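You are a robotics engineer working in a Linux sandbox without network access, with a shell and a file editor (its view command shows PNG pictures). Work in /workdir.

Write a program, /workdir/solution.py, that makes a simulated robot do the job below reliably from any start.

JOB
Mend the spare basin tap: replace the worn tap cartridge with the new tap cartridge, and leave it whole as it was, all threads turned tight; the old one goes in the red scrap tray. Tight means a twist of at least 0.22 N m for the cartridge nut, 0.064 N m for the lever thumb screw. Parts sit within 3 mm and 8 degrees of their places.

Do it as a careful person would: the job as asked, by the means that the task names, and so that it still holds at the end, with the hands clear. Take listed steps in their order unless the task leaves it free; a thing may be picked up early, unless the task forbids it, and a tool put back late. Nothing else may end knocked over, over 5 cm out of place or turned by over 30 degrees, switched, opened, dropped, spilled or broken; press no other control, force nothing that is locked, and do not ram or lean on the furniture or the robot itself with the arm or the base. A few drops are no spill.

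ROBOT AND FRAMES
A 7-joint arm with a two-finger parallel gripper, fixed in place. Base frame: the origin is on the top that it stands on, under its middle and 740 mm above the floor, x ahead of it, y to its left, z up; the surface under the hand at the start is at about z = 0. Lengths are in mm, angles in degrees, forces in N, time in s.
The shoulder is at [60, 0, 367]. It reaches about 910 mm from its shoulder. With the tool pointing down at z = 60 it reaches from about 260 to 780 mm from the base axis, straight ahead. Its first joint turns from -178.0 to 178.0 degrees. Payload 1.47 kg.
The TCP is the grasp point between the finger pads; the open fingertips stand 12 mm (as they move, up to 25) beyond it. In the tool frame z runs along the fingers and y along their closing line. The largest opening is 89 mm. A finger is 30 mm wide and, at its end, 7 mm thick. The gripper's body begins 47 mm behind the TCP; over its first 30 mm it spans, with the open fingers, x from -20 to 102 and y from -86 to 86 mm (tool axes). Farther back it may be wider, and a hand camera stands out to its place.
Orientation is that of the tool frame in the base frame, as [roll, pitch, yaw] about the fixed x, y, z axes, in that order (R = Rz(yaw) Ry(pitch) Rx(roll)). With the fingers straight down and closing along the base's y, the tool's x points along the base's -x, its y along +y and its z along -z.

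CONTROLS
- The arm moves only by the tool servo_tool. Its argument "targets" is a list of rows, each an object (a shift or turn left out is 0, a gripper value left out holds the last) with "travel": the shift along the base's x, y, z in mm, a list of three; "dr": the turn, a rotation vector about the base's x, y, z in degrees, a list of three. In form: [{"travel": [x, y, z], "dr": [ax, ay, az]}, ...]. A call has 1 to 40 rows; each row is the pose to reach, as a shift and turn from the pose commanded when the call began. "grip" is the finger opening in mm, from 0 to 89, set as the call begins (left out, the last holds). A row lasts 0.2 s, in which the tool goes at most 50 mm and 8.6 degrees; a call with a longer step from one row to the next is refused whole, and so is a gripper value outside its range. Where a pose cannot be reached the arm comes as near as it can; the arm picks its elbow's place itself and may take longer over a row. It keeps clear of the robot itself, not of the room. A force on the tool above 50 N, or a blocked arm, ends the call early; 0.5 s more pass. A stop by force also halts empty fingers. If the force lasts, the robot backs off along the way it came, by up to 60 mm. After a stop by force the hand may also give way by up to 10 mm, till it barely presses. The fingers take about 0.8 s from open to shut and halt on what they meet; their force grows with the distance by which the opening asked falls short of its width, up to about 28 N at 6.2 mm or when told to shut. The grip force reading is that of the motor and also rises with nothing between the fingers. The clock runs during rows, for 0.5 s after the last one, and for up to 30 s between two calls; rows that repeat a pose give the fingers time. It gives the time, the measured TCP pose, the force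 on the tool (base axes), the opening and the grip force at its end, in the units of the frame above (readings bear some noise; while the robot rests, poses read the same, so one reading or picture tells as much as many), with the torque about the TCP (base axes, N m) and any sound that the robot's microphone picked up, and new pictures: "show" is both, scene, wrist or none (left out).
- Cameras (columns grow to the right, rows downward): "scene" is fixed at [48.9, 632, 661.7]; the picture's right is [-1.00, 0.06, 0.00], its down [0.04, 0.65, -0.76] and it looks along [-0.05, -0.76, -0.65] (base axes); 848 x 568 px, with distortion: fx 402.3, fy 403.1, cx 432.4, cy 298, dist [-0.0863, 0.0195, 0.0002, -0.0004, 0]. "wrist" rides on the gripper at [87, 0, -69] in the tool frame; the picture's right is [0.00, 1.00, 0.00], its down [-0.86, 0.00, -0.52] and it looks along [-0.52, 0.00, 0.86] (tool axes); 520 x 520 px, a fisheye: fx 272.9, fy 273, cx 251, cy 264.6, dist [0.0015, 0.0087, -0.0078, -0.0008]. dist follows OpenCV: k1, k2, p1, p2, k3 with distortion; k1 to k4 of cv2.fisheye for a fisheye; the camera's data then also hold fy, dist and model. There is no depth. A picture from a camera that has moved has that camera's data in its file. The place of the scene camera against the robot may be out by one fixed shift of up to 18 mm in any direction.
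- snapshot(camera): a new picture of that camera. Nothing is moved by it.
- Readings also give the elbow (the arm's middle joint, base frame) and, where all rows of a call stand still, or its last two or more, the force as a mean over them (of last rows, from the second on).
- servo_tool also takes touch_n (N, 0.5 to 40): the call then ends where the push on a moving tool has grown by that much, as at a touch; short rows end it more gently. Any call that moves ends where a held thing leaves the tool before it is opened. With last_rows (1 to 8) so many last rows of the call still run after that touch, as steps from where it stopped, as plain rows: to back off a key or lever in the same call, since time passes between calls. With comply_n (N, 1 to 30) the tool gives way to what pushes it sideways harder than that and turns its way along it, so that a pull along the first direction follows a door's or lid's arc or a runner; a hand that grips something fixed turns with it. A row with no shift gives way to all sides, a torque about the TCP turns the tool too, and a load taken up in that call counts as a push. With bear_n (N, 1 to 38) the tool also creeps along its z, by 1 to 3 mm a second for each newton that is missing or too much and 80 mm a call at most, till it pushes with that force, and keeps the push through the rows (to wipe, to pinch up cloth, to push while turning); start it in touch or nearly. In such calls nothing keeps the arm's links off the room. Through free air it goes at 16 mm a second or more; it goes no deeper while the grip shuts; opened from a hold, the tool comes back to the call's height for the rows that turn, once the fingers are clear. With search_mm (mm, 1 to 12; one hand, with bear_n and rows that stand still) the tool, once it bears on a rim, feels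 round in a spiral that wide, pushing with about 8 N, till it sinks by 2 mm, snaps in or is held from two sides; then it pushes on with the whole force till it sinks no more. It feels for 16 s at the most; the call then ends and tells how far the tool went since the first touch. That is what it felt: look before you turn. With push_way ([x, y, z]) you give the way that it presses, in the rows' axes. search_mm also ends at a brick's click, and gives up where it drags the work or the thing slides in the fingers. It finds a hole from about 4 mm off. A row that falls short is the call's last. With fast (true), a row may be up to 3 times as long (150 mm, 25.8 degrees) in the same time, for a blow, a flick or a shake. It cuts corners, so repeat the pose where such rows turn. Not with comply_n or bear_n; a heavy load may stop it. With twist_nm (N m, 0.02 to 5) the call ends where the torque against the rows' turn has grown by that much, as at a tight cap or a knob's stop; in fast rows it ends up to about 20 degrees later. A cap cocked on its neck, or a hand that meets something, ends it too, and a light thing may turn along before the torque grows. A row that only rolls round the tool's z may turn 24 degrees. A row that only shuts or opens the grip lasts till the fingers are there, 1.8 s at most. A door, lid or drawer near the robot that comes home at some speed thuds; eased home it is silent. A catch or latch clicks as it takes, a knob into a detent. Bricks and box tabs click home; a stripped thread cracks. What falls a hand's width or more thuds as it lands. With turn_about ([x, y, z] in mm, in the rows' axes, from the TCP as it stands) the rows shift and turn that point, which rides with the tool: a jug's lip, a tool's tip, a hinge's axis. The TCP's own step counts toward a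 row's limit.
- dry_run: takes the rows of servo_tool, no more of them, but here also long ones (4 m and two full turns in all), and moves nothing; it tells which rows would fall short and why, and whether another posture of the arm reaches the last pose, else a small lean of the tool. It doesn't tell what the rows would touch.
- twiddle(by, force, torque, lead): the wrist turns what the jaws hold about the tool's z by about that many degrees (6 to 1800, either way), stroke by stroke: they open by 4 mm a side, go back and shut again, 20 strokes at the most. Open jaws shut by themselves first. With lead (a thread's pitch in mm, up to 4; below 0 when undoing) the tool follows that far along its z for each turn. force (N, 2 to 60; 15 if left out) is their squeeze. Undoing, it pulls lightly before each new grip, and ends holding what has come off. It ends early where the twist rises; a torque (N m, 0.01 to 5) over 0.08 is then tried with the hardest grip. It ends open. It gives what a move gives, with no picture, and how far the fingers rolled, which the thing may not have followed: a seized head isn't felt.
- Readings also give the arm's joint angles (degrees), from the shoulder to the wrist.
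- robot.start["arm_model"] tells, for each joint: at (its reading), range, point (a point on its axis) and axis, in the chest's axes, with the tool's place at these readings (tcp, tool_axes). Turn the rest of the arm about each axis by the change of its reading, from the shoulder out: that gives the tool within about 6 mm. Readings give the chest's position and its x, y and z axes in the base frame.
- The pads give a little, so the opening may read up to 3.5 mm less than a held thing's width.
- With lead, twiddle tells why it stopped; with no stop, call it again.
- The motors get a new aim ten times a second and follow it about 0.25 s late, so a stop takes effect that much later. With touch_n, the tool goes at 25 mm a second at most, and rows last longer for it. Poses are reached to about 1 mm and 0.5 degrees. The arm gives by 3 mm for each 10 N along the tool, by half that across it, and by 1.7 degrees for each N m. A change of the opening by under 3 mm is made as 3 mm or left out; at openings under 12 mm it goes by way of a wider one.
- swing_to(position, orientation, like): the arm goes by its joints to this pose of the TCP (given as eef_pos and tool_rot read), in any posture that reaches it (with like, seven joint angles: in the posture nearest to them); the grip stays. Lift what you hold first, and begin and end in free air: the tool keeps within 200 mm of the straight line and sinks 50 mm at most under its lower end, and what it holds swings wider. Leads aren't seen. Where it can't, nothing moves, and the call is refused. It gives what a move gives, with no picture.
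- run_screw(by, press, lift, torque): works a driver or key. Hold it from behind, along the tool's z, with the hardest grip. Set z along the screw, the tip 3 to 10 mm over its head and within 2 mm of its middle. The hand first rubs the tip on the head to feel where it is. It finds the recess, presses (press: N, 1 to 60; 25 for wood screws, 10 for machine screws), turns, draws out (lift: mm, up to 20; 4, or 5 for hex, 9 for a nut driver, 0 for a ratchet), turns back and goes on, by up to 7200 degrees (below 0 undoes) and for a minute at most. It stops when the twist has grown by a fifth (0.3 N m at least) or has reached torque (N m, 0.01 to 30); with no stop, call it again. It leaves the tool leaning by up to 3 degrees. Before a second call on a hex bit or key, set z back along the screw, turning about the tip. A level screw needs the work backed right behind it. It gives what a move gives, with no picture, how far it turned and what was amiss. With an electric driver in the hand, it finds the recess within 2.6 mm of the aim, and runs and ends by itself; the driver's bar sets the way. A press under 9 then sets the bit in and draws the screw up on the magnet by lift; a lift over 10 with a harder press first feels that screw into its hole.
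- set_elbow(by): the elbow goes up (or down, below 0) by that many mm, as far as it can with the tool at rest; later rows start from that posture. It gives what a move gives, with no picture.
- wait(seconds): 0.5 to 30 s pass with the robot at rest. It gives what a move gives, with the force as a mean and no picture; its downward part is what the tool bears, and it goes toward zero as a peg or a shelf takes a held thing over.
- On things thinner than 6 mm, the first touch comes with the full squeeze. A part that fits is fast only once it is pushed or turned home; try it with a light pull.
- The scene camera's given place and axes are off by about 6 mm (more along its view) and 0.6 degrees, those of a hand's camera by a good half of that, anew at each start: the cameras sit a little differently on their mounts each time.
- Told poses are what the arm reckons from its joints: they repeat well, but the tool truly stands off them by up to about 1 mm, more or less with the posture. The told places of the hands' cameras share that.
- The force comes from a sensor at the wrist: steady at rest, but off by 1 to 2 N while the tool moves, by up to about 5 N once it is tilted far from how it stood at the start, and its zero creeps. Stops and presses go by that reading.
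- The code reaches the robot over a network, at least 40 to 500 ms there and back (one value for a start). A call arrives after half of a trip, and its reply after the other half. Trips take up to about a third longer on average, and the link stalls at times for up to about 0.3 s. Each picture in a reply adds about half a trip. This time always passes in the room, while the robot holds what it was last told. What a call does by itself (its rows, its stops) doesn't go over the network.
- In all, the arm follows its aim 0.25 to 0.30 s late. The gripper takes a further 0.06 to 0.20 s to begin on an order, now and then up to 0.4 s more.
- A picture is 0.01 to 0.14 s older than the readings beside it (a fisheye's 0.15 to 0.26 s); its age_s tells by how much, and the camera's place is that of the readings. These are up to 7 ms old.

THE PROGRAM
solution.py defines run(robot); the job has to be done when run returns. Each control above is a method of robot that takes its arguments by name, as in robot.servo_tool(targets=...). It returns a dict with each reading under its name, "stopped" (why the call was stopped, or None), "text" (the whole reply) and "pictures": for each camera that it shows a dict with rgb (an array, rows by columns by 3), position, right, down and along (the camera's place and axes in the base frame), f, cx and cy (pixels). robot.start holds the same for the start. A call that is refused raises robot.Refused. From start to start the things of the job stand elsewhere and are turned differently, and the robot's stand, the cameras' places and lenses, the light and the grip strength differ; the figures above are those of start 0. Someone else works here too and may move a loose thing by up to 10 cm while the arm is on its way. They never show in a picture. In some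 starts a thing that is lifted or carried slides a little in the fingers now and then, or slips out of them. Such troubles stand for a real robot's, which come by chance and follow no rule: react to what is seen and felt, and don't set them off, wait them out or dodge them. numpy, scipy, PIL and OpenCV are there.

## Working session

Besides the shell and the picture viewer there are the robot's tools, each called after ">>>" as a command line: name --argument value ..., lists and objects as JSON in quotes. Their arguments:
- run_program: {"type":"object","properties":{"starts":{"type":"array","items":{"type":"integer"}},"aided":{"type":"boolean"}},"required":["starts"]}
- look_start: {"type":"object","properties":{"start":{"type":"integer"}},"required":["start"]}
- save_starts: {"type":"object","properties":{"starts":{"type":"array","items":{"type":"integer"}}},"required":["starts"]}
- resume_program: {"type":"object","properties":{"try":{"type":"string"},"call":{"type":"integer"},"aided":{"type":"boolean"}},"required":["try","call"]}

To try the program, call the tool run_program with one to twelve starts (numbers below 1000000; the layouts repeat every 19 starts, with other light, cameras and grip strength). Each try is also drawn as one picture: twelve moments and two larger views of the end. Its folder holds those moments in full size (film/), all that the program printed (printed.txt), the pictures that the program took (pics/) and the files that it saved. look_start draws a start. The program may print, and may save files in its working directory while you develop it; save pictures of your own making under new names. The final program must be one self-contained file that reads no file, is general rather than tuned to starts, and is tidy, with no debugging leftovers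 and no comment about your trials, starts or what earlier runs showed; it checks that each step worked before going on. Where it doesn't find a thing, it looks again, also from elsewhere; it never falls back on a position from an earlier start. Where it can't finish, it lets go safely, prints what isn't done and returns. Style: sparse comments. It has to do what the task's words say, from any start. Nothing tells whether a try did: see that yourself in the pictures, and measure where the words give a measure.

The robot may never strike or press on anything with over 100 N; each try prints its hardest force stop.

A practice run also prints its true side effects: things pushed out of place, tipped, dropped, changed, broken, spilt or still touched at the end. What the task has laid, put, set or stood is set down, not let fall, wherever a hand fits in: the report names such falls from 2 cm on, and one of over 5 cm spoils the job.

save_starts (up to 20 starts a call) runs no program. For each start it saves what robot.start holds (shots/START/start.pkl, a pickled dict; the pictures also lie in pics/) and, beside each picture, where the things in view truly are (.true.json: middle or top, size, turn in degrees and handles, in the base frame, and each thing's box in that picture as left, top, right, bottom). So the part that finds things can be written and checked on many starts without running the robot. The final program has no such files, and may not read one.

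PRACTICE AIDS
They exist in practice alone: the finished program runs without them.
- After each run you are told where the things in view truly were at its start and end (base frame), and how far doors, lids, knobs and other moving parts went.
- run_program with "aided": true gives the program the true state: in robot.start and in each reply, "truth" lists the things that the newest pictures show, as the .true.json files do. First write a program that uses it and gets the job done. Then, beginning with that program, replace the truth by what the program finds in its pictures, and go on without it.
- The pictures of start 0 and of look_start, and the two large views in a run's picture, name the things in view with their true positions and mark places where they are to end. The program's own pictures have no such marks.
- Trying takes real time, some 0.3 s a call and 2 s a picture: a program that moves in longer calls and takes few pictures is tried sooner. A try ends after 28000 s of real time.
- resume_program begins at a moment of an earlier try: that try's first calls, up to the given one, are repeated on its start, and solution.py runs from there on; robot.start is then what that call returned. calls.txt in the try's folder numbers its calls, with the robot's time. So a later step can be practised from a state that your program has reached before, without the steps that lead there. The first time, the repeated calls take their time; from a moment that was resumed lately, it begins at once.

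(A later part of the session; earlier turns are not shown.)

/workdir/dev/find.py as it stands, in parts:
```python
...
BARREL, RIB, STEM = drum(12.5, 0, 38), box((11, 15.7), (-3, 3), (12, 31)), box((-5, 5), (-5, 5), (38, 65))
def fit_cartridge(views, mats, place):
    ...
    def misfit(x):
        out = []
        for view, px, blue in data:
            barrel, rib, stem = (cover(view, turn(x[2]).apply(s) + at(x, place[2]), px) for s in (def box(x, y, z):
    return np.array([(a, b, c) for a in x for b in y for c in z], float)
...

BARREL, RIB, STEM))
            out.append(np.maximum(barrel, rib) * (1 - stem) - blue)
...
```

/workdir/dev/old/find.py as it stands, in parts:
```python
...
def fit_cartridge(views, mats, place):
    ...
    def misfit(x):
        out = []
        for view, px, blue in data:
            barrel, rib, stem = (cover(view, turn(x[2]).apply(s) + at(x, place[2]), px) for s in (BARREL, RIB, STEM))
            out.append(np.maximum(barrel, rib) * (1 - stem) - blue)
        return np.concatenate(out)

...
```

```bash
cd /workdir/dev; python3 - <<'E'
s=open('find.py').read()
bad=s[s.index("for s in (def box"):s.index("BARREL, RIB, STEM))")+len("BARREL, RIB, STEM))")]
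s=s.replace(bad,"for s in (BARREL, RIB, STEM))")
open('find.py','w').write(s)
E
python3 -c "import ast;ast.parse(open('/workdir/dev/find.py').read())"; ls /workdir/runs; ls /workdir/runs/014* | head -30; ls /workdir/runs/*/ | head -20
```

```text
002_start4
003_start4
004_start4
005_start4
006_start4
007_start4
008_start4
009_start4
010_start4
011_start1
011_start13
011_start8
012_start0
012_start10
012_start11
012_start12
012_start14
012_start15
012_start2
012_start3
012_start5
012_start6
012_start7
012_start9
013_start0
013_start10
013_start2
013_start3
013_start5
013_start7
014_start19
014_start20
014_start21
014_start22
014_start23
014_start24
014_start26
014_start27
014_start28
014_start35
014_start36
014_start37
015_start0
/workdir/runs/014_start19:
calls.txt
film
film.png
final.pkl
log.txt
pics
printed.txt
solution.py
state261.pkl
v002.pkl
v005.pkl
v008.pkl
v010.pkl
v012.pkl
v014.pkl
v016.pkl
v030.pkl
v065.pkl
v069.pkl
v071.pkl
v073.pkl
v075.pkl
v087.pkl
v089.pkl
v091.pkl
v095.pkl
v097.pkl
v099.pkl
v101.pkl
/workdir/runs/002_start4/:
pics

/workdir/runs/003_start4/:
calls.txt
film
film.png
l0.pkl
l1.pkl
l2.pkl
l3.pkl
l4.pkl
l5.pkl
l6.pkl
pics
printed.txt
solution.py

/workdir/runs/004_start4/:
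calls.txt
```

View /workdir/start0/pics/000_scene.png

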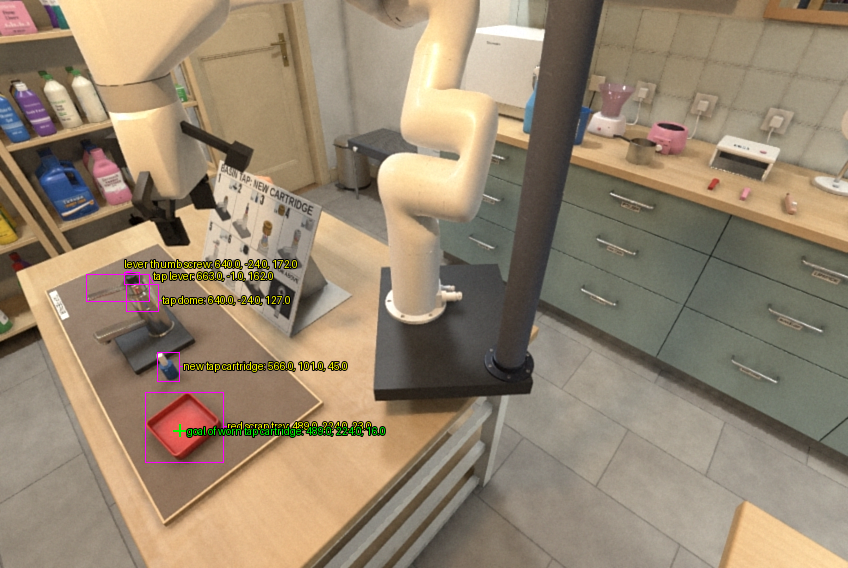

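```bash
cd /workdir/runs; sed -n '1,400p' 014_start19/log.txt | cut -c1-230 | awk 'NR>=28 && NR<=110'
```

```text
#20 feel_top<centre_on_tap<experiment  t40.8 p[638.1, -24.7, 219.5] r[-179.9, -0.1, 45.0] F[-0.3, 0.4, 0.4] M[-0.04, -0.05, 0.0] op14.4/0.1 j7 -55.8  
   == feel_top -0.5
#21 centre_on_tap<experiment {'grip': 40} t42.9 p[638.2, -24.8, 219.4] r[-179.8, -0.1, 45.0] F[0.1, 0.2, 0.1] M[-0.03, 0.02, 0.0] op40.4/0.0 j7 -55.8  
#22 centre_on_tap<experiment {'fast': True} t44.8 p[638.4, -24.9, 194.2] r[179.9, 0.1, -45.2] F[-0.1, -0.4, 0.0] M[0.06, -0.01, 0.0] op40.4/0.1 j7 26.7  
#23 grip<clasp<centre_on_tap {'grip': 0} t46.1 p[639.4, -24.1, 194.5] r[-180.0, 0.1, -45.1] F[1.8, 1.4, -0.1] M[-0.01, -0.11, 0.0] op22.1/28.3 j7 26.7  
#24 grip<release<centre_on_tap {'grip': 40} t47.2 p[638.6, -24.7, 194.7] r[-180.0, 0.1, -45.1] F[-0.4, 0.1, -0.4] M[-0.01, -0.06, 0.01] op39.6/0.1 j7 26.6  
#25 centre_on_tap<experiment {'fast': True} t49.2 p[639.0, -24.0, 195.2] r[180.0, -0.2, 44.9] F[-0.4, 0.3, -0.4] M[-0.06, -0.06, 0.0] op39.6/0.0 j7 -55.9  
#26 grip<clasp<centre_on_tap {'grip': 0} t50.5 p[639.5, -24.8, 194.0] r[179.9, -0.2, 44.8] F[2.6, -1.1, -0.3] M[-0.05, 0.02, -0.01] op22.1/27.5 j7 -55.9  
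#27 grip<release<centre_on_tap {'grip': 40} t51.8 p[639.1, -24.3, 194.4] r[179.9, -0.2, 44.8] F[-0.2, 0.1, -0.3] M[-0.03, -0.04, -0.01] op39.6/0.1 j7 -55.9  
   == centre_on_tap (array([639.8, -24.5,   0. ]), array([0.87, 0.16, 0.  ]), np.float64(-0.5))
#28 travel<over_tap<hold_on_tap  t52.7 p[638.9, -24.4, 219.4] r[179.9, -0.2, 44.8] F[0.0, 0.6, -0.5] M[-0.11, 0.01, -0.01] op39.6/0.0 j7 -55.1  
#29 travel<over_tap<hold_on_tap {'grip': 40} t53.9 p[638.7, -24.5, 220.3] r[179.9, -0.2, 44.8] F[-0.1, 0.3, -0.1] M[-0.05, -0.01, 0.0] op39.6/0.1 j7 -55.1  
#30 look over_tap<hold_on_tap<unscrew new c [566,101,45] y-155 t0; dome [640,-24,127] y135 t0; lever [663,-1,162] y135 t0; screw [640,-24,172] y135 t0; spare basin tap [667,2,66] y135 t0; red scrap tray [489,224,23] y-38 t0
   = fit_plate (array([656.58,  -7.01,   0.  ]), np.float64(44.952199707234016), np.float64(0.7708333333333334))
   == over_tap (array([639.75, -24.52,   0.  ]), np.float64(44.952199707234016))
#31 hold_on_tap<unscrew<experiment  t55.1 p[639.4, -25.2, 224.9] r[179.9, -0.2, 44.8] F[-0.5, 0.0, -0.2] M[0.01, -0.07, 0.0] op39.6/0.0 j7 -55.1  
#32 touch<hold_on_tap<unscrew {'touch_n': 4} t57.0 p[639.5, -24.3, 194.2] r[179.9, -0.2, 44.8] F[-0.3, 0.3, 0.4] M[-0.04, -0.04, -0.01] op39.6/0.0 j7 -55.7  
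#33 unscrew<experiment {'fast': True} t58.9 p[639.4, -25.0, 195.0] r[-179.7, -0.1, -95.9] F[-0.3, 0.2, 0.1] M[-0.03, -0.05, 0.0] op39.6/0.1 j7 73.4  
#34 unscrew<experiment {'fast': True} t60.0 p[639.3, -25.1, 194.8] r[-180.0, 0.1, -142.3] F[0.0, -0.6, -0.2] M[0.08, 0.0, 0.0] op39.6/0.1 j7 115.5  
#35 grip<clasp<unscrew {'grip': 0} t61.4 p[639.4, -24.9, 194.5] r[-179.9, 0.0, -142.1] F[0.9, -0.4, -0.3] M[-0.04, -0.02, -0.01] op21.6/28.3 j7 115.5  
#36 unscrew<experiment {'fast': True} t63.3 p[640.2, -24.9, 194.6] r[179.7, -0.3, -2.0] F[3.8, -0.9, -0.5] M[-0.28, -0.09, 0.0] op21.6/28.2 j7 -12.5  
#37 unscrew<experiment {'fast': True} t65.2 p[639.5, -24.4, 194.9] r[-180.0, -0.1, 138.0] F[0.1, -0.3, -0.6] M[0.11, -0.19, -0.02] op21.6/28.0 j7 -142.1  
#38 unscrew<experiment {'touch_n': 3} t66.4 p[639.4, -24.4, 194.9] r[-180.0, -0.1, 138.0] F[-0.6, -0.2, -0.5] M[0.06, -0.08, -0.02] op21.6/28.2 j7 -142.0 stopped in row 3: touch 
#39 unscrew<experiment {'grip': 36} t67.8 p[640.1, -25.2, 194.8] r[-180.0, -0.1, 138.0] F[-0.4, 0.5, -0.3] M[-0.08, -0.06, -0.01] op35.5/0.0 j7 -142.1  
#40 unscrew<experiment {'fast': True} t69.8 p[639.7, -25.2, 195.3] r[-179.8, -0.1, -2.5] F[-1.3, 0.2, -0.4] M[-0.05, -0.18, -0.01] op35.5/0.1 j7 -12.1  
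#41 unscrew<experiment {'fast': True} t71.7 p[639.8, -25.4, 195.3] r[-179.6, 0.1, -142.5] F[-0.3, 0.1, -0.5] M[-0.01, -0.04, 0.0] op35.5/0.0 j7 115.9  
#42 grip<clasp<unscrew {'grip': 0} t73.0 p[639.6, -24.9, 195.0] r[-179.7, 0.0, -142.3] F[-1.2, 1.0, 0.2] M[0.04, -0.04, -0.02] op21.6/27.6 j7 115.8  
#43 unscrew<experiment {'fast': True} t75.1 p[640.3, -24.7, 195.2] r[179.8, 0.0, -2.4] F[1.4, 0.3, -0.2] M[-0.17, -0.04, -0.01] op21.6/27.4 j7 -11.5  
#44 unscrew<experiment {'fast': True} t77.0 p[639.5, -24.5, 195.4] r[179.9, 0.0, 137.6] F[-2.3, 1.5, -0.2] M[0.13, -0.12, 0.01] op21.1/27.6 j7 -140.9  
#45 unscrew<experiment {'touch_n': 3} t78.1 p[639.5, -24.6, 195.5] r[179.9, 0.1, 137.4] F[-1.6, 0.5, -0.2] M[0.09, -0.14, 0.0] op21.1/27.8 j7 -140.6 stopped in row 2: touch 
#46 unscrew<experiment {'grip': 36} t79.6 p[640.1, -24.4, 196.2] r[-179.8, 0.0, 137.4] F[-0.6, 0.3, -0.1] M[-0.05, -0.08, 0.0] op36.4/0.1 j7 -140.4  
#47 unscrew<experiment {'fast': True} t81.5 p[639.9, -25.5, 195.6] r[-179.6, -0.1, -2.7] F[-0.5, -0.4, -0.7] M[0.05, -0.07, -0.01] op36.4/0.0 j7 -11.2  
#48 unscrew<experiment {'fast': True} t83.4 p[639.8, -25.2, 196.4] r[-179.8, 0.1, -142.5] F[-0.3, 0.3, -0.5] M[-0.05, -0.05, -0.01] op36.4/0.0 j7 116.8  
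#49 grip<clasp<unscrew {'grip': 0} t84.7 p[640.1, -24.5, 196.2] r[-179.8, 0.1, -142.3] F[0.0, 0.5, -0.2] M[-0.09, 0.01, 0.01] op22.1/27.3 j7 116.7  
#50 unscrew<experiment {'fast': True} t86.7 p[639.6, -24.8, 196.4] r[180.0, 0.1, -2.1] F[-2.6, -0.2, 0.6] M[-0.17, -0.05, 0.0] op22.1/27.3 j7 -11.3  
#51 unscrew<experiment {'fast': True} t88.6 p[640.1, -24.9, 196.7] r[-180.0, 0.0, 138.2] F[-0.6, -0.9, -0.3] M[0.19, -0.13, -0.02] op22.1/27.5 j7 -140.9  
#52 unscrew<experiment {'touch_n': 3} t89.8 p[640.0, -24.9, 196.7] r[179.9, 0.0, 138.1] F[-0.8, -0.4, -0.1] M[0.06, -0.08, 0.01] op22.1/28.0 j7 -140.9 stopped in row 3: touch 
#53 unscrew<experiment {'grip': 36} t91.2 p[639.9, -24.0, 196.7] r[-179.6, -0.2, 138.1] F[-0.3, -0.1, -0.3] M[0.02, -0.04, 0.0] op35.5/0.0 j7 -140.5  
#54 unscrew<experiment {'fast': True} t93.1 p[640.0, -24.2, 196.8] r[-179.6, 0.1, -2.7] F[-0.3, 0.6, -0.4] M[-0.1, -0.04, 0.01] op35.5/0.1 j7 -10.5  
#55 unscrew<experiment {'fast': True} t95.2 p[640.3, -24.1, 197.0] r[-179.7, 0.0, -142.3] F[-0.2, 0.1, -0.2] M[0.0, -0.03, 0.0] op35.5/0.1 j7 118.1  
#56 grip<clasp<unscrew {'grip': 0} t96.5 p[640.4, -24.3, 197.0] r[-179.7, 0.0, -142.2] F[0.4, 0.0, 0.0] M[-0.08, -0.04, -0.01] op22.1/28.0 j7 118.0  
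#57 unscrew<experiment {'fast': True} t98.5 p[639.4, -24.8, 197.3] r[-179.8, 0.2, -2.2] F[-2.7, -0.8, 0.4] M[0.0, -0.01, -0.02] op22.1/28.1 j7 -10.8  
#58 unscrew<experiment {'fast': True} t100.4 p[640.4, -24.8, 197.9] r[-179.5, 0.1, 138.0] F[0.5, -2.9, -0.3] M[-0.02, -0.07, 0.0] op22.1/27.8 j7 -140.0  
#59 unscrew<experiment {'touch_n': 3} t101.9 p[639.9, -24.4, 204.5] r[-179.5, -0.1, 137.6] F[-0.7, 0.1, -0.3] M[-0.02, -0.11, -0.01] op22.1/28.1 j7 -139.8  
#60 unscrew<experiment  t102.8 p[639.9, -24.4, 205.3] r[-179.5, -0.1, 137.6] F[-0.4, 0.4, -0.3] M[-0.06, -0.07, 0.0] op22.1/27.9 j7 -139.8  
#61 experiment  t103.9 p[640.6, -24.8, 223.6] r[-179.5, -0.1, 137.6] F[-0.1, 0.4, -0.2] M[-0.08, 0.0, 0.0] op22.1/27.5 j7 -139.8  
#62 experiment {'grip': 30} t106.2 p[640.7, -24.8, 223.6] r[-179.5, -0.1, 137.6] F[-0.4, 0.4, -0.2] M[-0.06, -0.05, 0.0] op30.4/0.0 j7 -139.7  
DROP tap thumb screw 28.612838352416645
#63 travel<experiment  t107.2 p[640.8, -24.1, 249.8] r[-179.5, -0.1, 137.6] F[-0.2, 0.0, -0.4] M[-0.01, -0.04, -0.02] op30.4/0.1 j7 -139.7  
#64 travel<experiment {'grip': 60} t110.5 p[639.8, -24.2, 250.1] r[-179.5, -0.1, 44.7] F[-0.2, 0.0, 0.0] M[-0.01, -0.02, 0.01] op59.5/0.0 j7 -51.7  
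#65 look tlook<experiment new c [566,101,45] y-155 t0; dome [640,-24,127] y135 t0; lever [663,-1,162] y135 t0; screw [640,-24,174] y178 t0; spare basin tap [667,3,66] y135 t0; red scrap tray [489,224,23] y-38 t0
ONTAP {'name': 'lever thumb screw', 'centre': [640.0, -24.0, 174.0], 'size': [22.0, 22.0, 20.0], 'yaw': 178.0, 'tilt': 0, 'foot_top_z': [165.0, 184.0]}
#66 travel<close_views<experiment  t111.9 p[639.8, -23.7, 229.4] r[-179.5, -0.1, 44.8] F[-0.5, 0.6, -0.3] M[-0.09, -0.08, 0.0] op59.5/0.1 j7 -52.8  
#67 close_views<experiment {'fast': True} t114.2 p[640.2, -23.9, 229.7] r[-179.8, 0.0, -115.2] F[-0.2, 0.1, -0.2] M[-0.02, -0.03, -0.01] op59.5/0.0 j7 96.7  
#68 close_views<experiment {'fast': True} t115.7 p[640.2, -24.1, 229.8] r[-179.8, 0.0, -134.9] F[-0.7, 0.3, -0.2] M[-0.06, -0.11, 0.0] op59.5/0.1 j7 115.0  
#69 look tlook<close_views<experiment new c [566,101,45] y-155 t0; dome [640,-24,127] y135 t0; lever [663,-1,162] y135 t0; screw [640,-24,174] y178 t0; spare basin tap [667,3,66] y135 t0; red scrap tray [489,224,23] y-38 t0
#70 close_views<experiment {'fast': True} t118.3 p[640.1, -24.1, 229.8] r[-179.9, -0.1, -45.2] F[-0.3, 0.3, -0.3] M[-0.04, -0.04, 0.0] op59.5/0.1 j7 31.8  
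#71 look tlook<close_views<experiment new c [566,101,45] y-155 t0; dome [640,-24,127] y135 t0; lever [663,-1,162] y135 t0; screw [640,-24,174] y178 t0; spare basin tap [667,3,66] y135 t0; red scrap tray [489,224,23] y-38 t0
#72 close_views<experiment {'fast': True} t120.9 p[639.9, -24.2, 229.9] r[-179.8, 0.0, 44.8] F[0.0, 0.5, -0.5] M[-0.07, 0.01, 0.01] op59.5/0.2 j7 -52.0  
#73 look tlook<close_views<experiment new c [566,101,45] y-155 t0; dome [640,-24,127] y135 t0; lever [663,-1,162] y135 t0; screw [640,-24,174] y178 t0; spare basin tap [667,3,66] y135 t0; red scrap tray [489,224,23] y-38 t0
#74 close_views<experiment {'fast': True} t123.5 p[639.7, -23.4, 229.8] r[-179.8, 0.1, 134.6] F[-0.3, 0.3, -0.2] M[-0.05, -0.05, 0.01] op59.5/0.1 j7 -136.4  
#75 look tlook<close_views<experiment new c [566,101,45] y-155 t0; dome [640,-24,127] y135 t0; lever [663,-1,162] y135 t0; screw [640,-24,174] y178 t0; spare basin tap [667,3,66] y135 t0; red scrap tray [489,224,23] y-38 t0
#76 travel<experiment  t124.6 p[640.4, -23.6, 239.8] r[-179.8, 0.1, 134.6] F[-0.2, 0.0, -0.4] M[-0.02, -0.02, 0.0] op59.5/0.0 j7 -136.5  
#77 travel<experiment {'grip': 40} t127.9 p[640.1, -24.1, 239.9] r[-179.7, 0.0, 44.6] F[-0.2, 0.3, 0.2] M[-0.06, -0.03, 0.0] op39.6/0.0 j7 -52.0  
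#78 touch<experiment {'touch_n': 4} t130.4 p[640.0, -24.2, 197.1] r[-179.7, 0.0, 44.7] F[-0.4, -0.1, -0.3] M[0.01, -0.05, -0.01] op39.6/0.0 j7 -52.7  
#79 grip<clasp<experiment {'grip': 0} t131.7 p[640.2, -24.4, 197.1] r[-179.7, 0.0, 44.7] F[0.6, -0.1, -0.4] M[-0.07, -0.04, 0.0] op21.1/27.9 j7 -52.7  
#80 experiment {'touch_n': 10} t133.0 p[640.2, -24.4, 196.9] r[-179.7, 0.1, 44.7] F[0.6, -0.2, -0.4] M[-0.01, -0.03, -0.01] op21.1/27.9 j7 -52.7 stopped in row 3: touch 
#81 travel<board_drop<experiment  t133.9 p[639.3, -25.0, 220.3] r[-179.7, -0.2, 44.6] F[-0.2, -0.1, -3.2] M[-0.01, 0.0, 0.01] op21.6/27.5 j7 -52.4  
#82 travel<board_drop<experiment  t135.4 p[570.1, 67.0, 220.5] r[179.9, -0.2, 45.0] F[0.2, 0.1, -0.4] M[-0.02, 0.04, -0.01] op21.6/28.3 j7 -40.4  
#83 board_drop<experiment  t136.5 p[570.1, 66.9, 220.4] r[178.9, -1.1, 45.0] F[-0.2, 0.5, -0.8] M[-0.08, -0.02, 0.0] op21.6/27.8 j7 -40.1  
#84 board_drop<experiment {'grip': 30} t138.8 p[570.1, 66.9, 220.3] r[178.9, -1.1, 45.0] F[-0.2, 0.5, -0.6] M[-0.08, -0.02, 0.0] op30.4/0.2 j7 -40.1  ['heard: thud']
DROP board thumb screw [570.47  66.76  12.  ] 220
#85 travel<survey<experiment  t139.9 p[569.4, 66.8, 300.5] r[179.9, -0.3, 45.0] F[-0.5, -0.1, -0.3] M[0.0, -0.08, 0.0] op30.4/0.1 j7 -39.1  
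#86 travel<survey<experiment {'grip': 60} t141.4 p[644.0, -6.3, 300.2] r[179.9, -0.2, 45.0] F[0.0, -0.3, 0.0] M[0.04, 0.01, -0.01] op60.4/0.2 j7 -49.4  
#87 look tlook<survey<experiment new c [566,101,45] y-155 t0; dome [635,-25,127] y133 t0; lever [658,-3,162] y133 t0; screw [575,72,21] y-164 t30; spare basin tap [663,1,66] y133 t0; red scrap tray [489,224,23] y-38 t0
#88 travel<survey<experiment {'grip': 60} t143.8 p[471.9, 161.2, 300.7] r[179.8, -0.2, 45.0] F[-0.3, 0.2, -0.2] M[-0.04, -0.04, 0.01] op60.4/0.0 j7 -23.4  
#89 look tlook<survey<experiment new c [566,101,45] y-155 t0; dome [635,-25,127] y133 t0; lever [658,-3,162] y133 t0; screw [575,72,21] y-164 t30; red scrap tray [489,224,23] y-38 t0; spare basin tap [663,1,66] y133 t0
#90 travel<survey<experiment {'grip': 60} t146.6 p[645.4, -136.3, 300.0] r[179.9, -0.3, 45.0] F[-0.7, -0.1, -0.6] M[0.0, -0.11, 0.01] op60.4/0.0 j7 -64.3  
#91 look tlook<survey<experiment new c [566,101,45] y-155 t0; dome [635,-25,127] y133 t0; lever [658,-3,162] y133 t0; screw [575,72,21] y-164 t30; spare basin tap [663,1,66] y133 t0
LIES thumb screw {'name': 'lever thumb screw', 'centre': [575.0, 72.0, 21.0], 'size': [22.0, 22.0, 20.0], 'yaw': -164.0, 'tilt': 30, 'foot_top_z': [6.0, 36.0]}
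#92 travel<close_views<experiment  t148.9 p[574.3, 72.6, 229.9] r[179.8, -0.2, 45.0] F[0.1, 0.1, -0.3] M[-0.03, 0.01, 0.01] op60.4/0.0 j7 -40.3  
#93 close_views<experiment {'fast': True} t151.2 p[574.8, 72.1, 230.9] r[-179.9, 0.0, -115.1] F[-0.3, 0.1, -0.1] M[-0.03, -0.03, 0.0] op60.4/0.0 j7 113.5  
#94 close_views<experiment {'fast': True} t152.7 p[574.5, 71.6, 230.4] r[-180.0, -0.1, -135.0] F[-0.6, 0.0, -0.6] M[-0.01, -0.09, 0.0] op60.4/0.0 j7 132.5  
```

```bash
cd /workdir/runs; grep -h -A28 "PECK cartridge nut" 012_start0/log.txt | cut -c1-330 | head -70; grep -h "HELD\|PRESS\|TOP" 013_start2/log.txt 013_start3/log.txt | head -50
```

```text
TOP0 lever -0.09999999999999432
TOP0 dome 0.30000000000001137
TOP dome 1.700000000000017
PRESS dome 8 1.3000000000000114 [-1.72 -0.85  6.99]
PRESS dome 14 1.200000000000017 [-2.25 -1.32 12.85]
PRESS dome 20 0.10000000000002274 [-2.13 -1.03 17.73]
PRESS dome 26 0.10000000000002274 [-2.17 -0.75 24.44]
PRESS dome 32 -0.19999999999998863 [-0.53 -0.19 29.95]
TOP dome 0.5
TOP lever 0.700000000000017
PRESS lever 8 0.700000000000017 [-2.45 -0.33  7.2 ]
PRESS lever 14 0.6000000000000227 [-2.05 -0.33 12.63]
PRESS lever 20 -0.39999999999997726 [-1.87 -0.75 18.03]
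PRESS lever 26 -0.6999999999999886 [-2.44 -0.87 24.92]
PRESS lever 32 -0.799999999999983 [-1.94 -0.75 30.58]
TOP lever -0.29999999999998295
TOP -0.19999999999998863
TOP0 lever -0.30000000000001137
TOP0 dome 0.30000000000001137
HELD dome 6 1.5 [-2.41 -0.5   4.82]
HELD dome 10 1.3999999999999773 [-3.79 -1.1   9.4 ]
HELD dome 14 1.3999999999999773 [-5.86 -1.34 13.02]
TOP dome 1.5
PRESS dome 8 1.3000000000000114 [-2.78  0.47  7.24]
PRESS dome 14 1.0 [-5.07 -0.26 13.22]
PRESS dome 20 0.4000000000000057 [-7.3  -1.15 18.68]
PRESS dome 26 -0.09999999999999432 [-8.48 -2.92 25.24]
PRESS dome 32 -0.19999999999998863 [-11.66  -3.51  31.45]
TOP dome 0.4000000000000057
HELD lever 6 0.5 [-1.1  -0.02  3.96]
HELD lever 10 0.39999999999997726 [-2.42  0.19  8.3 ]
HELD lever 14 0.29999999999998295 [-4.73  0.01 12.16]
TOP lever 1.0
PRESS lever 8 0.5999999999999943 [-3.66 -0.24  7.21]
PRESS lever 14 0.6999999999999886 [-5.29 -0.45 12.71]
PRESS lever 20 -0.4000000000000057 [-5.14 -2.01 18.37]
PRESS lever 26 -0.4000000000000057 [-7.43 -3.   25.06]
PRESS lever 32 -0.30000000000001137 [-11.72  -3.52  31.53]
TOP lever 0.0
TOP -0.19999999999998863grep: 012_start0/log.txt: No such file or directory
```

```bash
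cd /workdir/runs; ls 012_start0 012_start10 013_start2| head -40; grep -h "twiddle" 012_start*/printed.txt 012_start*/log.txt 013_start*/log.txt 2>/dev/null | cut -c1-520 | head -14
```

```text
012_start0:
calls.txt
film
film.png
pics
printed.txt
solution.py
state158.pkl
state171.pkl
state196.pkl
state205.pkl
state210.pkl
state220.pkl
state229.pkl
state242.pkl
state251.pkl
state274.pkl
state283.pkl
state288.pkl
v002.pkl
v005.pkl
v008.pkl
v010.pkl
v012.pkl
v014.pkl
v016.pkl
v033.pkl
v070.pkl
v073.pkl
v085.pkl
v088.pkl
v100.pkl
v103.pkl
v140.pkl
v143.pkl
v151.pkl
v159.pkl
v162.pkl
v164.pkl
v166.pkl
#211 screw_on twiddle{'by': 720, 'force': 20, 'lead': 1.5, 'torque': 0.3} t364.8 p[639.0, -24.8, 141.9] r[-179.6, 0.3, -134.9] F[-0.2, 0.4, 0.2] M[-0.07, -0.03, -0.01] op62.9/0.2 j7 110.4  ['fingers rolled: 720.0', 'strokes: 5']
#212 screw_on twiddle{'by': 720, 'force': 20, 'lead': 1.5, 'torque': 0.3} t402.2 p[639.2, -24.7, 140.9] r[-179.9, -0.2, -93.6] F[-0.3, 0.5, -0.1] M[-0.07, -0.06, -0.01] op62.4/0.1 j7 77.4 the twist at the wrist rose to the torque asked for ['fingers rolled: 368.0', 'strokes: 4']
#289 screw_on twiddle{'by': 720, 'force': 20, 'lead': 1.0, 'torque': 0.09} t542.8 p[639.5, -24.8, 195.8] r[179.3, 0.4, -135.6] F[-0.1, 0.4, 0.3] M[-0.07, -0.04, -0.01] op32.4/0.1 j7 121.6  ['fingers rolled: 720.0', 'strokes: 5']
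#290 screw_on twiddle{'by': 720, 'force': 20, 'lead': 1.0, 'torque': 0.09} t566.9 p[639.5, -25.0, 195.7] r[-178.9, 1.1, -11.9] F[-0.5, 0.6, 0.0] M[-0.1, -0.09, -0.01] op32.4/0.0 j7 6.8 the twist at the wrist rose to the torque asked for ['fingers rolled: 53.0', 'strokes: 3']
#203 screw_on twiddle{'by': 720, 'force': 20, 'lead': 1.5, 'torque': 0.3} t388.6 p[604.5, 10.7, 141.2] r[179.7, 0.3, -135.1] F[0.2, 0.3, 0.0] M[-0.05, 0.02, 0.0] op61.1/0.1 j7 164.4  ['fingers rolled: 720.0', 'strokes: 5']
#204 screw_on twiddle{'by': 720, 'force': 20, 'lead': 1.5, 'torque': 0.3} t433.2 p[604.8, 11.0, 139.8] r[-179.7, 0.5, 23.7] F[0.4, 0.1, 0.1] M[-0.03, 0.05, 0.0] op61.6/0.0 j7 15.7 the twist at the wrist rose to the torque asked for ['fingers rolled: 373.0', 'strokes: 5']
#278 screw_on twiddle{'by': 720, 'force': 20, 'lead': 1.0, 'torque': 0.09} t580.2 p[604.2, 11.0, 195.5] r[-179.3, 0.3, -135.3] F[0.5, 0.1, -0.3] M[-0.02, 0.07, -0.01] op32.5/0.1 j7 161.3  ['fingers rolled: 720.0', 'strokes: 5']
#279 screw_on twiddle{'by': 720, 'force': 20, 'lead': 1.0, 'torque': 0.09} t603.7 p[603.9, 10.6, 196.0] r[179.3, 0.2, 52.9] F[0.6, 0.3, 0.0] M[-0.05, 0.09, -0.01] op32.5/0.0 j7 -13.9 the twist at the wrist rose to the torque asked for ['fingers rolled: 37.0', 'strokes: 2']
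#212 screw_on twiddle{'by': 720, 'force': 20, 'lead': 1.5, 'torque': 0.3} t366.6 p[520.6, 484.9, 143.6] r[179.3, -0.4, -90.7] F[-0.1, -0.1, 0.0] M[0.02, -0.02, 0.0] op63.3/0.0 j7 129.4  ['fingers rolled: 720.0', 'strokes: 5']
#213 screw_on twiddle{'by': 720, 'force': 20, 'lead': 1.5, 'torque': 0.3} t423.5 p[519.9, 485.0, 141.6] r[179.7, 1.0, 28.4] F[-0.2, 0.0, -0.1] M[0.0, -0.04, 0.0] op63.3/0.1 j7 21.5 the twist at the wrist rose to the torque asked for ['fingers rolled: 602.0', 'strokes: 6']
#294 screw_on twiddle{'by': 720, 'force': 20, 'lead': 1.0, 'torque': 0.09} t565.7 p[521.0, 485.2, 196.5] r[179.4, 0.2, -90.9] F[0.1, 0.2, -0.1] M[-0.01, 0.0, -0.01] op32.5/0.1 j7 132.4  ['fingers rolled: 720.0', 'strokes: 5']
#295 screw_on twiddle{'by': 720, 'force': 20, 'lead': 1.0, 'torque': 0.09} t588.3 p[521.2, 485.1, 196.5] r[-179.5, 0.5, 22.9] F[-0.1, 0.2, 0.0] M[-0.03, -0.02, -0.01] op32.5/0.1 j7 26.7 the twist at the wrist rose to the torque asked for ['fingers rolled: 33.0', 'strokes: 3']
#199 screw_on twiddle{'by': 720, 'force': 20, 'lead': 1.5, 'torque': 0.3} t409.6 p[604.9, -60.5, 145.8] r[179.4, -0.6, -134.7] F[0.5, 0.0, -0.2] M[-0.01, 0.06, 0.01] op63.5/0.1 j7 113.8  ['fingers rolled: 720.0', 'strokes: 5']
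#200 screw_on twiddle{'by': 720, 'force': 20, 'lead': 1.5, 'torque': 0.3} t469.6 p[605.4, -60.6, 143.6] r[179.4, 0.4, -48.1] F[0.6, -0.1, -0.2] M[0.02, 0.07, 0.0] op63.5/0.1 j7 36.3 the twist at the wrist rose to the torque asked for ['fingers rolled: 616.0', 'strokes: 6']
```

```bash
cd /workdir/runs; awk '/^#19[6-9]|^#2[0-3][0-9]/ || /PECK|TOP|SCREWED/' 012_start0/printed.txt | cut -c1-220 | head -60; echo; grep -A14 "twiddle.*lead': 1.0.*rose" 013_start2/log.txt | cut -c1-220
```

```text
PECK new cartridge 0 0 21.399999999999977
PECK new cartridge 1.5 0 10.399999999999977
PECK new cartridge -1.5 0 10.199999999999989
PECK new cartridge 3 0 10.299999999999983
PECK new cartridge -3 0 13.299999999999983
PECK new cartridge 0.8 1.4 -0.5000000000000284
#196 feel_top  t302.8 p[638.0, -23.8, 169.3] r[-180.0, 0.0, 44.9] F[-0.2, -0.1, 0.0] M[0.03, -0.05, -0.01] op20.0/0.1 j7 -72.7  
TOP 0.09999999999999432
#197 travel<fetch  t304.0 p[639.1, -24.0, 219.9] r[-180.0, -0.1, 44.8] F[-0.6, 0.3, 0.5] M[-0.04, -0.11, -0.02] op20.0/0.1 j7 -70.0  
#198 travel<fetch {'grip': 59} t305.5 p[638.1, 154.6, 219.9] r[179.8, 0.1, 44.6] F[-0.1, -0.4, 0.1] M[0.06, -0.04, -0.01] op58.9/0.1 j7 -52.0  
#199 fetch  t307.1 p[637.8, 155.2, 95.1] r[180.0, 0.0, 44.8] F[-0.3, 0.1, -0.3] M[-0.02, -0.06, -0.01] op58.9/0.0 j7 -56.4  
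#200 look sight<fetch new c [642,-23,128] y135 t0; c nut [639,156,25] y81 t0; dome [465,2,32] y135 t0; lever [697,-163,27] y135 t0; screw [515,52,22] y82 t0; worn c [495,228,49] y135 t0; spare basin tap [667,3,66] y135 t
#201 take<fetch  t308.2 p[637.8, 156.3, 95.2] r[180.0, 0.0, 44.8] F[-0.3, 0.1, -0.1] M[-0.02, -0.07, -0.01] op58.9/0.1 j7 -56.3  
#202 take<fetch  t309.0 p[638.3, 156.5, 75.5] r[180.0, -0.1, 44.8] F[-0.4, -0.2, -0.1] M[0.03, -0.08, -0.01] op58.9/0.1 j7 -56.7  
#203 touch<take<fetch {'touch_n': 4} t311.1 p[638.8, 155.9, 40.1] r[179.9, -0.1, 44.8] F[-0.1, 0.1, 0.4] M[-0.01, -0.04, -0.01] op58.9/0.0 j7 -58.0  
#204 grip<clasp<take {'grip': 0} t312.9 p[637.9, 156.5, 39.9] r[179.9, 0.0, 44.7] F[-0.2, 0.5, 0.0] M[-0.06, -0.03, -0.01] op41.6/27.2 j7 -57.8  
#205 take<fetch  t314.0 p[638.1, 155.9, 60.2] r[180.0, 0.0, 44.7] F[0.0, 0.6, -0.9] M[-0.1, -0.01, -0.01] op41.6/27.5 j7 -57.2  
#206 travel<over_tap<lower_on  t315.4 p[637.0, 156.2, 219.4] r[180.0, 0.0, 44.7] F[-0.8, 0.6, -1.4] M[-0.08, -0.14, -0.01] op41.6/27.6 j7 -52.0  
#207 travel<over_tap<lower_on  t317.1 p[639.4, -23.8, 219.8] r[-180.0, 0.0, 45.0] F[-0.2, 0.4, -0.6] M[-0.06, -0.05, -0.01] op41.6/27.7 j7 -70.5  
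#208 look over_tap<lower_on new c [642,-23,128] y135 t0; c nut [640,-23,204] y81 t0; dome [465,2,32] y135 t0; lever [697,-163,27] y135 t0; screw [515,52,22] y82 t0; worn c [495,228,49] y135 t0; spare basin tap [667,3,66]
#209 lower_on  t318.3 p[639.1, -24.5, 194.0] r[-179.9, 0.0, 44.9] F[-0.3, 0.4, -1.2] M[-0.07, -0.07, -0.01] op41.6/26.9 j7 -71.5  
#210 touch<lower_on {'touch_n': 3} t322.8 p[639.2, -25.2, 144.1] r[-180.0, 0.0, 44.9] F[-0.7, -0.2, 0.1] M[-0.03, -0.08, -0.03] op41.6/27.6 j7 -73.9 stopped in row 19: touch 
PECK cartridge nut 0 0 3.3999999999999773
#211 screw_on twiddle{'by': 720, 'force': 20, 'lead': 1.5, 'torque': 0.3} t364.8 p[639.0, -24.8, 141.9] r[-179.6, 0.3, -134.9] F[-0.2, 0.4, 0.2] M[-0.07, -0.03, -0.01] op62.9/0.2 j7 110.4  ['fingers rolled: 720.0', 'stro
#212 screw_on twiddle{'by': 720, 'force': 20, 'lead': 1.5, 'torque': 0.3} t402.2 p[639.2, -24.7, 140.9] r[-179.9, -0.2, -93.6] F[-0.3, 0.5, -0.1] M[-0.07, -0.06, -0.01] op62.4/0.1 j7 77.4 the twist at the wrist rose to t
SCREWED cartridge nut 0.19999999999998863
#213 explore_torque<screw_on  t403.2 p[639.2, -24.7, 140.8] r[-179.9, -0.2, -93.6] F[-0.2, 0.3, 0.1] M[-0.05, -0.05, -0.01] op62.4/0.1 j7 77.4  
#214 grip<clasp<explore_torque {'grip': 0} t405.1 p[639.2, -24.7, 140.8] r[-180.0, -0.2, -93.6] F[-0.6, 0.7, 0.0] M[-0.21, -0.66, -0.03] op40.8/27.3 j7 77.3  
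#215 explore_torque<screw_on  t406.1 p[639.2, -24.7, 140.7] r[180.0, -0.2, -93.8] F[-1.3, 0.9, 1.5] M[-0.04, 0.25, 0.41] op41.3/27.9 j7 77.6  
#216 grip<release<explore_torque {'grip': 59} t407.4 p[639.2, -24.7, 140.6] r[180.0, -0.2, -94.4] F[-0.2, 0.5, 0.0] M[-0.08, -0.04, 0.0] op59.7/0.0 j7 78.1  
#217 feel_top  t408.2 p[639.0, -24.2, 173.4] r[-180.0, -0.2, -94.3] F[-0.6, 0.7, -0.2] M[-0.09, -0.09, -0.02] op59.7/0.2 j7 79.3  
#218 feel_top {'grip': 20} t413.1 p[639.7, -24.4, 173.6] r[179.9, -0.1, 45.1] F[0.0, 0.2, 0.0] M[-0.03, -0.02, 0.0] op20.5/0.1 j7 -47.9  
#219 touch<feel_top {'touch_n': 2.5} t415.5 p[639.6, -24.3, 161.9] r[-180.0, 0.0, 45.1] F[-0.8, 1.0, 0.9] M[-0.14, -0.05, 0.0] op20.5/0.1 j7 -47.9 stopped in row 9: touch 
#220 feel_top  t416.4 p[638.8, -25.6, 173.4] r[179.9, -0.1, 45.0] F[-0.1, 0.3, 0.1] M[-0.04, -0.03, 0.0] op20.5/0.0 j7 -48.0  
TOP 0.0
#221 travel<fetch  t417.4 p[638.8, -25.4, 219.9] r[-180.0, 0.0, 45.1] F[-0.4, 0.8, -0.5] M[-0.11, -0.06, 0.0] op20.5/0.0 j7 -47.9  
#222 travel<fetch {'grip': 66} t419.0 p[463.7, 0.8, 219.9] r[-180.0, 0.1, 44.5] F[0.1, 0.5, 0.1] M[-0.07, 0.0, 0.0] op65.9/0.3 j7 -44.4  
#223 fetch  t420.7 p[464.1, 0.5, 99.3] r[-179.9, 0.2, 44.5] F[-0.2, 0.5, 0.4] M[-0.08, -0.03, 0.0] op65.6/0.0 j7 -44.2  
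#224 look sight<fetch new c [642,-23,127] y135 t0; dome [465,2,32] y135 t0; lever [697,-163,27] y135 t0; screw [515,52,22] y82 t0; worn c [495,228,49] y135 t0; spare basin tap [667,3,66] y135 t0; red scrap tray [489,224,
#225 take<fetch  t421.7 p[464.2, 0.5, 99.6] r[-179.9, 0.1, 44.5] F[-0.2, 0.9, 0.3] M[-0.13, -0.04, 0.0] op65.6/0.0 j7 -44.2  
#226 take<fetch  t422.7 p[464.3, 0.4, 79.7] r[-179.9, 0.2, 44.5] F[0.0, 0.6, 0.1] M[-0.09, -0.03, 0.0] op65.6/0.1 j7 -44.1  
#227 touch<take<fetch {'touch_n': 4} t424.8 p[464.3, 0.3, 45.3] r[-179.9, 0.2, 44.5] F[-0.1, 0.3, 0.3] M[-0.05, -0.03, 0.0] op65.6/0.2 j7 -43.9  
#228 grip<clasp<take {'grip': 0} t426.6 p[464.2, 0.3, 45.2] r[-179.9, 0.2, 44.5] F[-0.3, 0.3, 0.5] M[-0.05, -0.06, 0.0] op48.9/27.5 j7 -43.9  
#229 take<fetch  t427.7 p[463.9, 1.7, 64.0] r[-179.9, 0.2, 44.5] F[0.1, 0.5, 0.0] M[-0.08, 0.0, -0.02] op48.9/27.8 j7 -43.8  
#230 travel<over_tap<lower_on  t429.1 p[464.1, 1.2, 220.2] r[-179.9, 0.2, 44.5] F[-0.3, 0.0, -0.2] M[0.0, -0.05, 0.0] op48.9/27.9 j7 -44.4  
#231 travel<over_tap<lower_on  t430.8 p[638.7, -25.1, 219.6] r[-179.9, 0.2, 44.5] F[-0.2, 0.6, 0.2] M[-0.09, -0.04, -0.01] op48.9/27.6 j7 -47.0  
#232 look over_tap<lower_on new c [642,-23,127] y135 t0; c nut [640,-24,124] y57 t0; dome [640,-24,207] y135 t0; lever [697,-163,27] y135 t0; screw [515,52,22] y82 t0; worn c [495,228,49] y135 t0; spare basin tap [667,3,
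#233 lower_on  t432.0 p[639.1, -25.2, 198.4] r[-179.9, 0.1, 44.5] F[0.2, 0.3, -0.2] M[-0.05, 0.01, -0.01] op48.9/27.2 j7 -46.9  
#234 touch<lower_on {'touch_n': 3} t435.3 p[639.0, -24.7, 164.5] r[-179.9, 0.2, 44.5] F[-0.5, 0.5, -0.2] M[-0.1, -0.08, 0.0] op48.9/27.4 j7 -46.8 stopped in row 13: touch 
PECK dome 0 0 24.799999999999983
#235 lower_on  t436.2 p[639.1, -24.8, 169.6] r[179.8, -0.2, 45.0] F[-0.7, 0.4, -0.2] M[-0.05, -0.12, -0.01] op48.9/27.5 j7 -47.3  
#236 lower_on  t437.2 p[638.6, -25.7, 169.2] r[179.8, -0.1, 45.0] F[-0.4, 0.3, -0.1] M[-0.04, -0.08, -0.01] op48.9/27.4 j7 -47.4  
#237 touch<lower_on {'touch_n': 3} t440.2 p[638.6, -25.7, 141.2] r[179.8, -0.1, 45.0] F[0.0, 0.3, 0.8] M[-0.02, -0.03, 0.0] op48.9/27.9 j7 -47.3 stopped in row 12: touch 
PECK dome 1.5 0 1.4999999999999716
#238 grip<release {'grip': 66} t441.7 p[638.6, -25.7, 141.1] r[179.8, -0.1, 45.0] F[0.2, 0.4, 0.3] M[-0.08, 0.02, 0.0] op65.9/0.1 j7 -47.3  
#239 feel_top  t442.7 p[638.9, -23.8, 182.4] r[-179.6, -0.3, 45.0] F[-0.8, 0.4, 0.2] M[-0.06, -0.14, 0.0] op65.9/0.1 j7 -47.6  
TOP 1.4000000000000057
PECK lever 0 0 0.5999999999999943
TOP 0.799999999999983
PECK thumb screw 0 0 2.3999999999999773

#197 experiment twiddle{'by': 120, 'force': 20, 'lead': 1.0, 'torque': 0.09} t471.4 p[570.1, 116.1, 193.9] r[178.5, 0.7, -68.8] F[-0.1, 0.0, -0.3] M[0.0, -0.01, 0.0] op32.5/0.1 j7 76.0 the twist at the wrist rose to the 
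#198 look experiment new c [407,231,45] y54 t0; dome [569,117,127] y135 t0; lever [593,139,162] y132 t0; screw [569,117,172] y68 t0; spare basin tap [596,144,66] y135 t0; red scrap tray [318,318,23] y135 t0
#199 explore_torque<experiment  t473.3 p[569.9, 116.0, 193.9] r[179.8, 0.1, -68.8] F[-0.2, -0.1, -0.4] M[0.0, -0.02, 0.0] op32.5/0.1 j7 76.5  
#200 grip<clasp<explore_torque {'grip': 0} t475.0 p[569.7, 115.9, 193.9] r[179.8, 0.1, -68.8] F[-1.3, -0.4, 0.1] M[0.0, -0.01, 0.02] op21.2/27.7 j7 76.5  
#201 explore_torque<experiment  t476.4 p[569.7, 115.9, 193.9] r[179.7, 0.1, -69.6] F[-2.2, -1.5, 0.7] M[-0.03, 0.05, 0.12] op21.2/27.5 j7 77.4  
#202 explore_torque<experiment  t477.7 p[569.6, 116.1, 193.9] r[179.7, -0.2, -70.4] F[-0.3, -0.1, -0.7] M[-0.02, 0.15, 0.11] op21.2/28.1 j7 78.5  
#203 explore_torque<experiment  t479.0 p[569.7, 116.0, 193.8] r[179.7, 0.0, -71.6] F[-2.5, -1.4, 0.8] M[-0.02, 0.02, 0.05] op21.5/28.0 j7 79.4  
#204 explore_torque<experiment  t480.3 p[569.6, 116.0, 193.8] r[179.7, 0.0, -72.3] F[-0.6, -0.6, -0.3] M[-0.03, -0.01, 0.19] op21.5/27.8 j7 80.0  
#205 grip<release<explore_torque {'grip': 40} t481.9 p[569.7, 116.0, 193.8] r[179.7, 0.0, -72.8] F[-0.3, -0.1, -0.2] M[0.01, -0.03, 0.01] op40.3/0.1 j7 80.5  
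#206 feel_top<experiment  t483.0 p[569.6, 116.1, 219.1] r[179.8, 0.0, -72.8] F[0.4, -0.1, -0.5] M[0.02, 0.06, -0.01] op40.3/0.1 j7 81.2  
#207 feel_top<experiment {'grip': 14} t487.6 p[570.5, 116.8, 219.6] r[179.9, -0.2, 45.1] F[-0.1, -0.3, -0.4] M[0.04, -0.01, 0.0] op14.5/0.0 j7 -32.0  
#208 touch<feel_top<experiment {'touch_n': 2.5} t490.2 p[569.9, 116.1, 207.0] r[179.9, -0.1, 45.1] F[-0.5, 0.0, 0.5] M[-0.01, 0.01, 0.01] op14.5/0.1 j7 -32.1 stopped in row 9: touch 
#209 feel_top<experiment  t491.4 p[569.9, 116.8, 219.0] r[-180.0, 0.0, 45.1] F[0.2, -0.2, -0.2] M[0.03, 0.03, 0.0] op14.5/0.0 j7 -32.0  
   == feel_top -0.19999999999998863
TOP -0.19999999999998863
```

```bash
cd /workdir/runs; for d in 014_start*; do ax=$(grep -m1 "== centre_on_tap" $d/log.txt | cut -c28-46); grep -h "^ONTAP\|^DROP tap" $d/log.txt | paste - - | sed "s/'size'.*'yaw'/yaw/; s/{'name': //" | cut -c1-190 | sed "s/^/$ax /"; done | head -70; grep -h "^LIES" 014_start*/log.txt | sed "s/.*'name': '\([a-z ]*\)'.*'tilt': \([0-9]*\).*/\1 \2/" | sort | uniq -c
```

```text
[639.8, -24.5,   0. DROP tap thumb screw 28.612838352416645	ONTAP 'lever thumb screw', 'centre': [640.0, -24.0, 174.0], yaw: 178.0, 'tilt': 0, 'foot_top_z': [165.0, 184.0]}
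[639.8, -24.5,   0. DROP tap worn cartridge 21.491962471467616	ONTAP 'worn tap cartridge', 'centre': [635.0, -23.0, 128.0], yaw: 135.0, 'tilt': 0, 'foot_top_z': [95.0, 160.0]}
[569.1, 117.2,   0. DROP tap lever 43.0808592600136	ONTAP 'tap lever', 'centre': [594.0, 141.0, 157.0], yaw: 134.0, 'tilt': 18, 'foot_top_z': [126.0, 187.0]}
[569.1, 117.2,   0. DROP tap dome 33.89343001722517	ONTAP 'tap dome', 'centre': [568.0, 118.0, 146.0], yaw: 134.0, 'tilt': 5, 'foot_top_z': [123.0, 168.0]}
[569.1, 117.2,   0. DROP tap cartridge nut 44.26767225107213	ONTAP 'cartridge nut', 'centre': [569.0, 117.0, 129.0], yaw: 177.0, 'tilt': 0, 'foot_top_z': [116.0, 141.0]}
[569.1, 117.2,   0. DROP tap worn cartridge 35.328531081732706	ONTAP 'worn tap cartridge', 'centre': [569.0, 118.0, 128.0], yaw: 136.0, 'tilt': 0, 'foot_top_z': [95.0, 160.0]}
[640.2,  46.1,   0. DROP tap lever 23.29706707058645	ONTAP 'tap lever', 'centre': [654.0, 68.0, 134.0], yaw: 160.0, 'tilt': 88, 'foot_top_z': [81.0, 188.0]}
[569.1,  46.3,   0. DROP tap thumb screw 53.10558948087143	ONTAP 'lever thumb screw', 'centre': [572.0, 45.0, 177.0], yaw: 161.0, 'tilt': 29, 'foot_top_z': [161.0, 193.0]}
[569.1,  46.3,   0. DROP tap dome 54.0967323227257	ONTAP 'tap dome', 'centre': [571.0, 52.0, 148.0], yaw: 135.0, 'tilt': 18, 'foot_top_z': [119.0, 177.0]}
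[569.1,  46.3,   0. DROP tap cartridge nut 21.51879658685877	ONTAP 'cartridge nut', 'centre': [569.0, 46.0, 129.0], yaw: 174.0, 'tilt': 0, 'foot_top_z': [116.0, 141.0]}
[640.05, -24.35,    DROP tap thumb screw 53.46334510092632	ONTAP 'lever thumb screw', 'centre': [640.0, -24.0, 174.0], yaw: 179.0, 'tilt': 0, 'foot_top_z': [165.0, 184.0]}
[640.05, -24.35,    DROP tap cartridge nut 42.48739886952728	ONTAP 'cartridge nut', 'centre': [633.0, -25.0, 129.0], yaw: 164.0, 'tilt': 0, 'foot_top_z': [116.0, 141.0]}
[640.05, -24.35,    DROP tap worn cartridge 28.6422768295877	ONTAP 'worn tap cartridge', 'centre': [634.0, -23.0, 128.0], yaw: 132.0, 'tilt': 0, 'foot_top_z': [95.0, 160.0]}
[568.95,  46.45,    DROP tap thumb screw 46.74926753413274	ONTAP 'lever thumb screw', 'centre': [571.0, 45.0, 175.0], yaw: -178.0, 'tilt': 15, 'foot_top_z': [161.0, 188.0]}
[568.95,  46.45,    DROP tap worn cartridge 26.506847869193535	ONTAP 'worn tap cartridge', 'centre': [565.0, 46.0, 128.0], yaw: 131.0, 'tilt': 0, 'foot_top_z': [95.0, 160.0]}
[710.26, -25.5 ,    DROP tap thumb screw 37.020366092033385	ONTAP 'lever thumb screw', 'centre': [711.0, -24.0, 174.0], yaw: 180.0, 'tilt': 0, 'foot_top_z': [165.0, 184.0]}
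[710.26, -25.5 ,    DROP tap lever 29.5420005088709	DROP tap cartridge nut 43.19394674316925
[710.26, -25.5 ,    ONTAP 'cartridge nut', 'centre': [705.0, -24.0, 129.0], yaw: 164.0, 'tilt': 0, 'foot_top_z': [116.0, 141.0]}	
[604.85,  80.55,    DROP tap thumb screw 30.554868399759016	ONTAP 'lever thumb screw', 'centre': [605.0, 72.0, 177.0], yaw: 158.0, 'tilt': 30, 'foot_top_z': [163.0, 191.0]}
[604.85,  80.55,    DROP tap lever 54.30228058070955	ONTAP 'tap lever', 'centre': [623.0, 98.0, 134.0], yaw: 136.0, 'tilt': 88, 'foot_top_z': [81.0, 187.0]}
[639.94, -24.26,    DROP tap worn cartridge 27.573848529381166	ONTAP 'worn tap cartridge', 'centre': [641.0, -22.0, 128.0], yaw: 132.0, 'tilt': 0, 'foot_top_z': [95.0, 160.0]}
[520.1, 485.5,   0. DROP tap lever 29.84272234187756	DROP tap dome 36.51296378214775
[520.1, 485.5,   0. ONTAP 'tap dome', 'centre': [520.0, 485.0, 128.0], yaw: 179.0, 'tilt': 0, 'foot_top_z': [108.0, 147.0]}	DROP tap worn cartridge 54.855416008203036
[520.1, 485.5,   0. ONTAP 'worn tap cartridge', 'centre': [520.0, 487.0, 128.0], yaw: -176.0, 'tilt': 0, 'foot_top_z': [95.0, 160.0]}	
      4 cartridge nut 0
      5 cartridge nut 180
      2 lever thumb screw 180
      5 lever thumb screw 30
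      4 lever thumb screw 90
      2 new tap cartridge 0
      4 new tap cartridge 90
      2 tap dome 0
      4 tap dome 180
      3 tap dome 90
      1 tap dome 91
      2 tap lever 0
      1 tap lever 171
      3 tap lever 175
      2 tap lever 177
      1 tap lever 178
      1 tap lever 90
      2 worn tap cartridge 0
      1 worn tap cartridge 76
      1 worn tap cartridge 81
      5 worn tap cartridge 90
```

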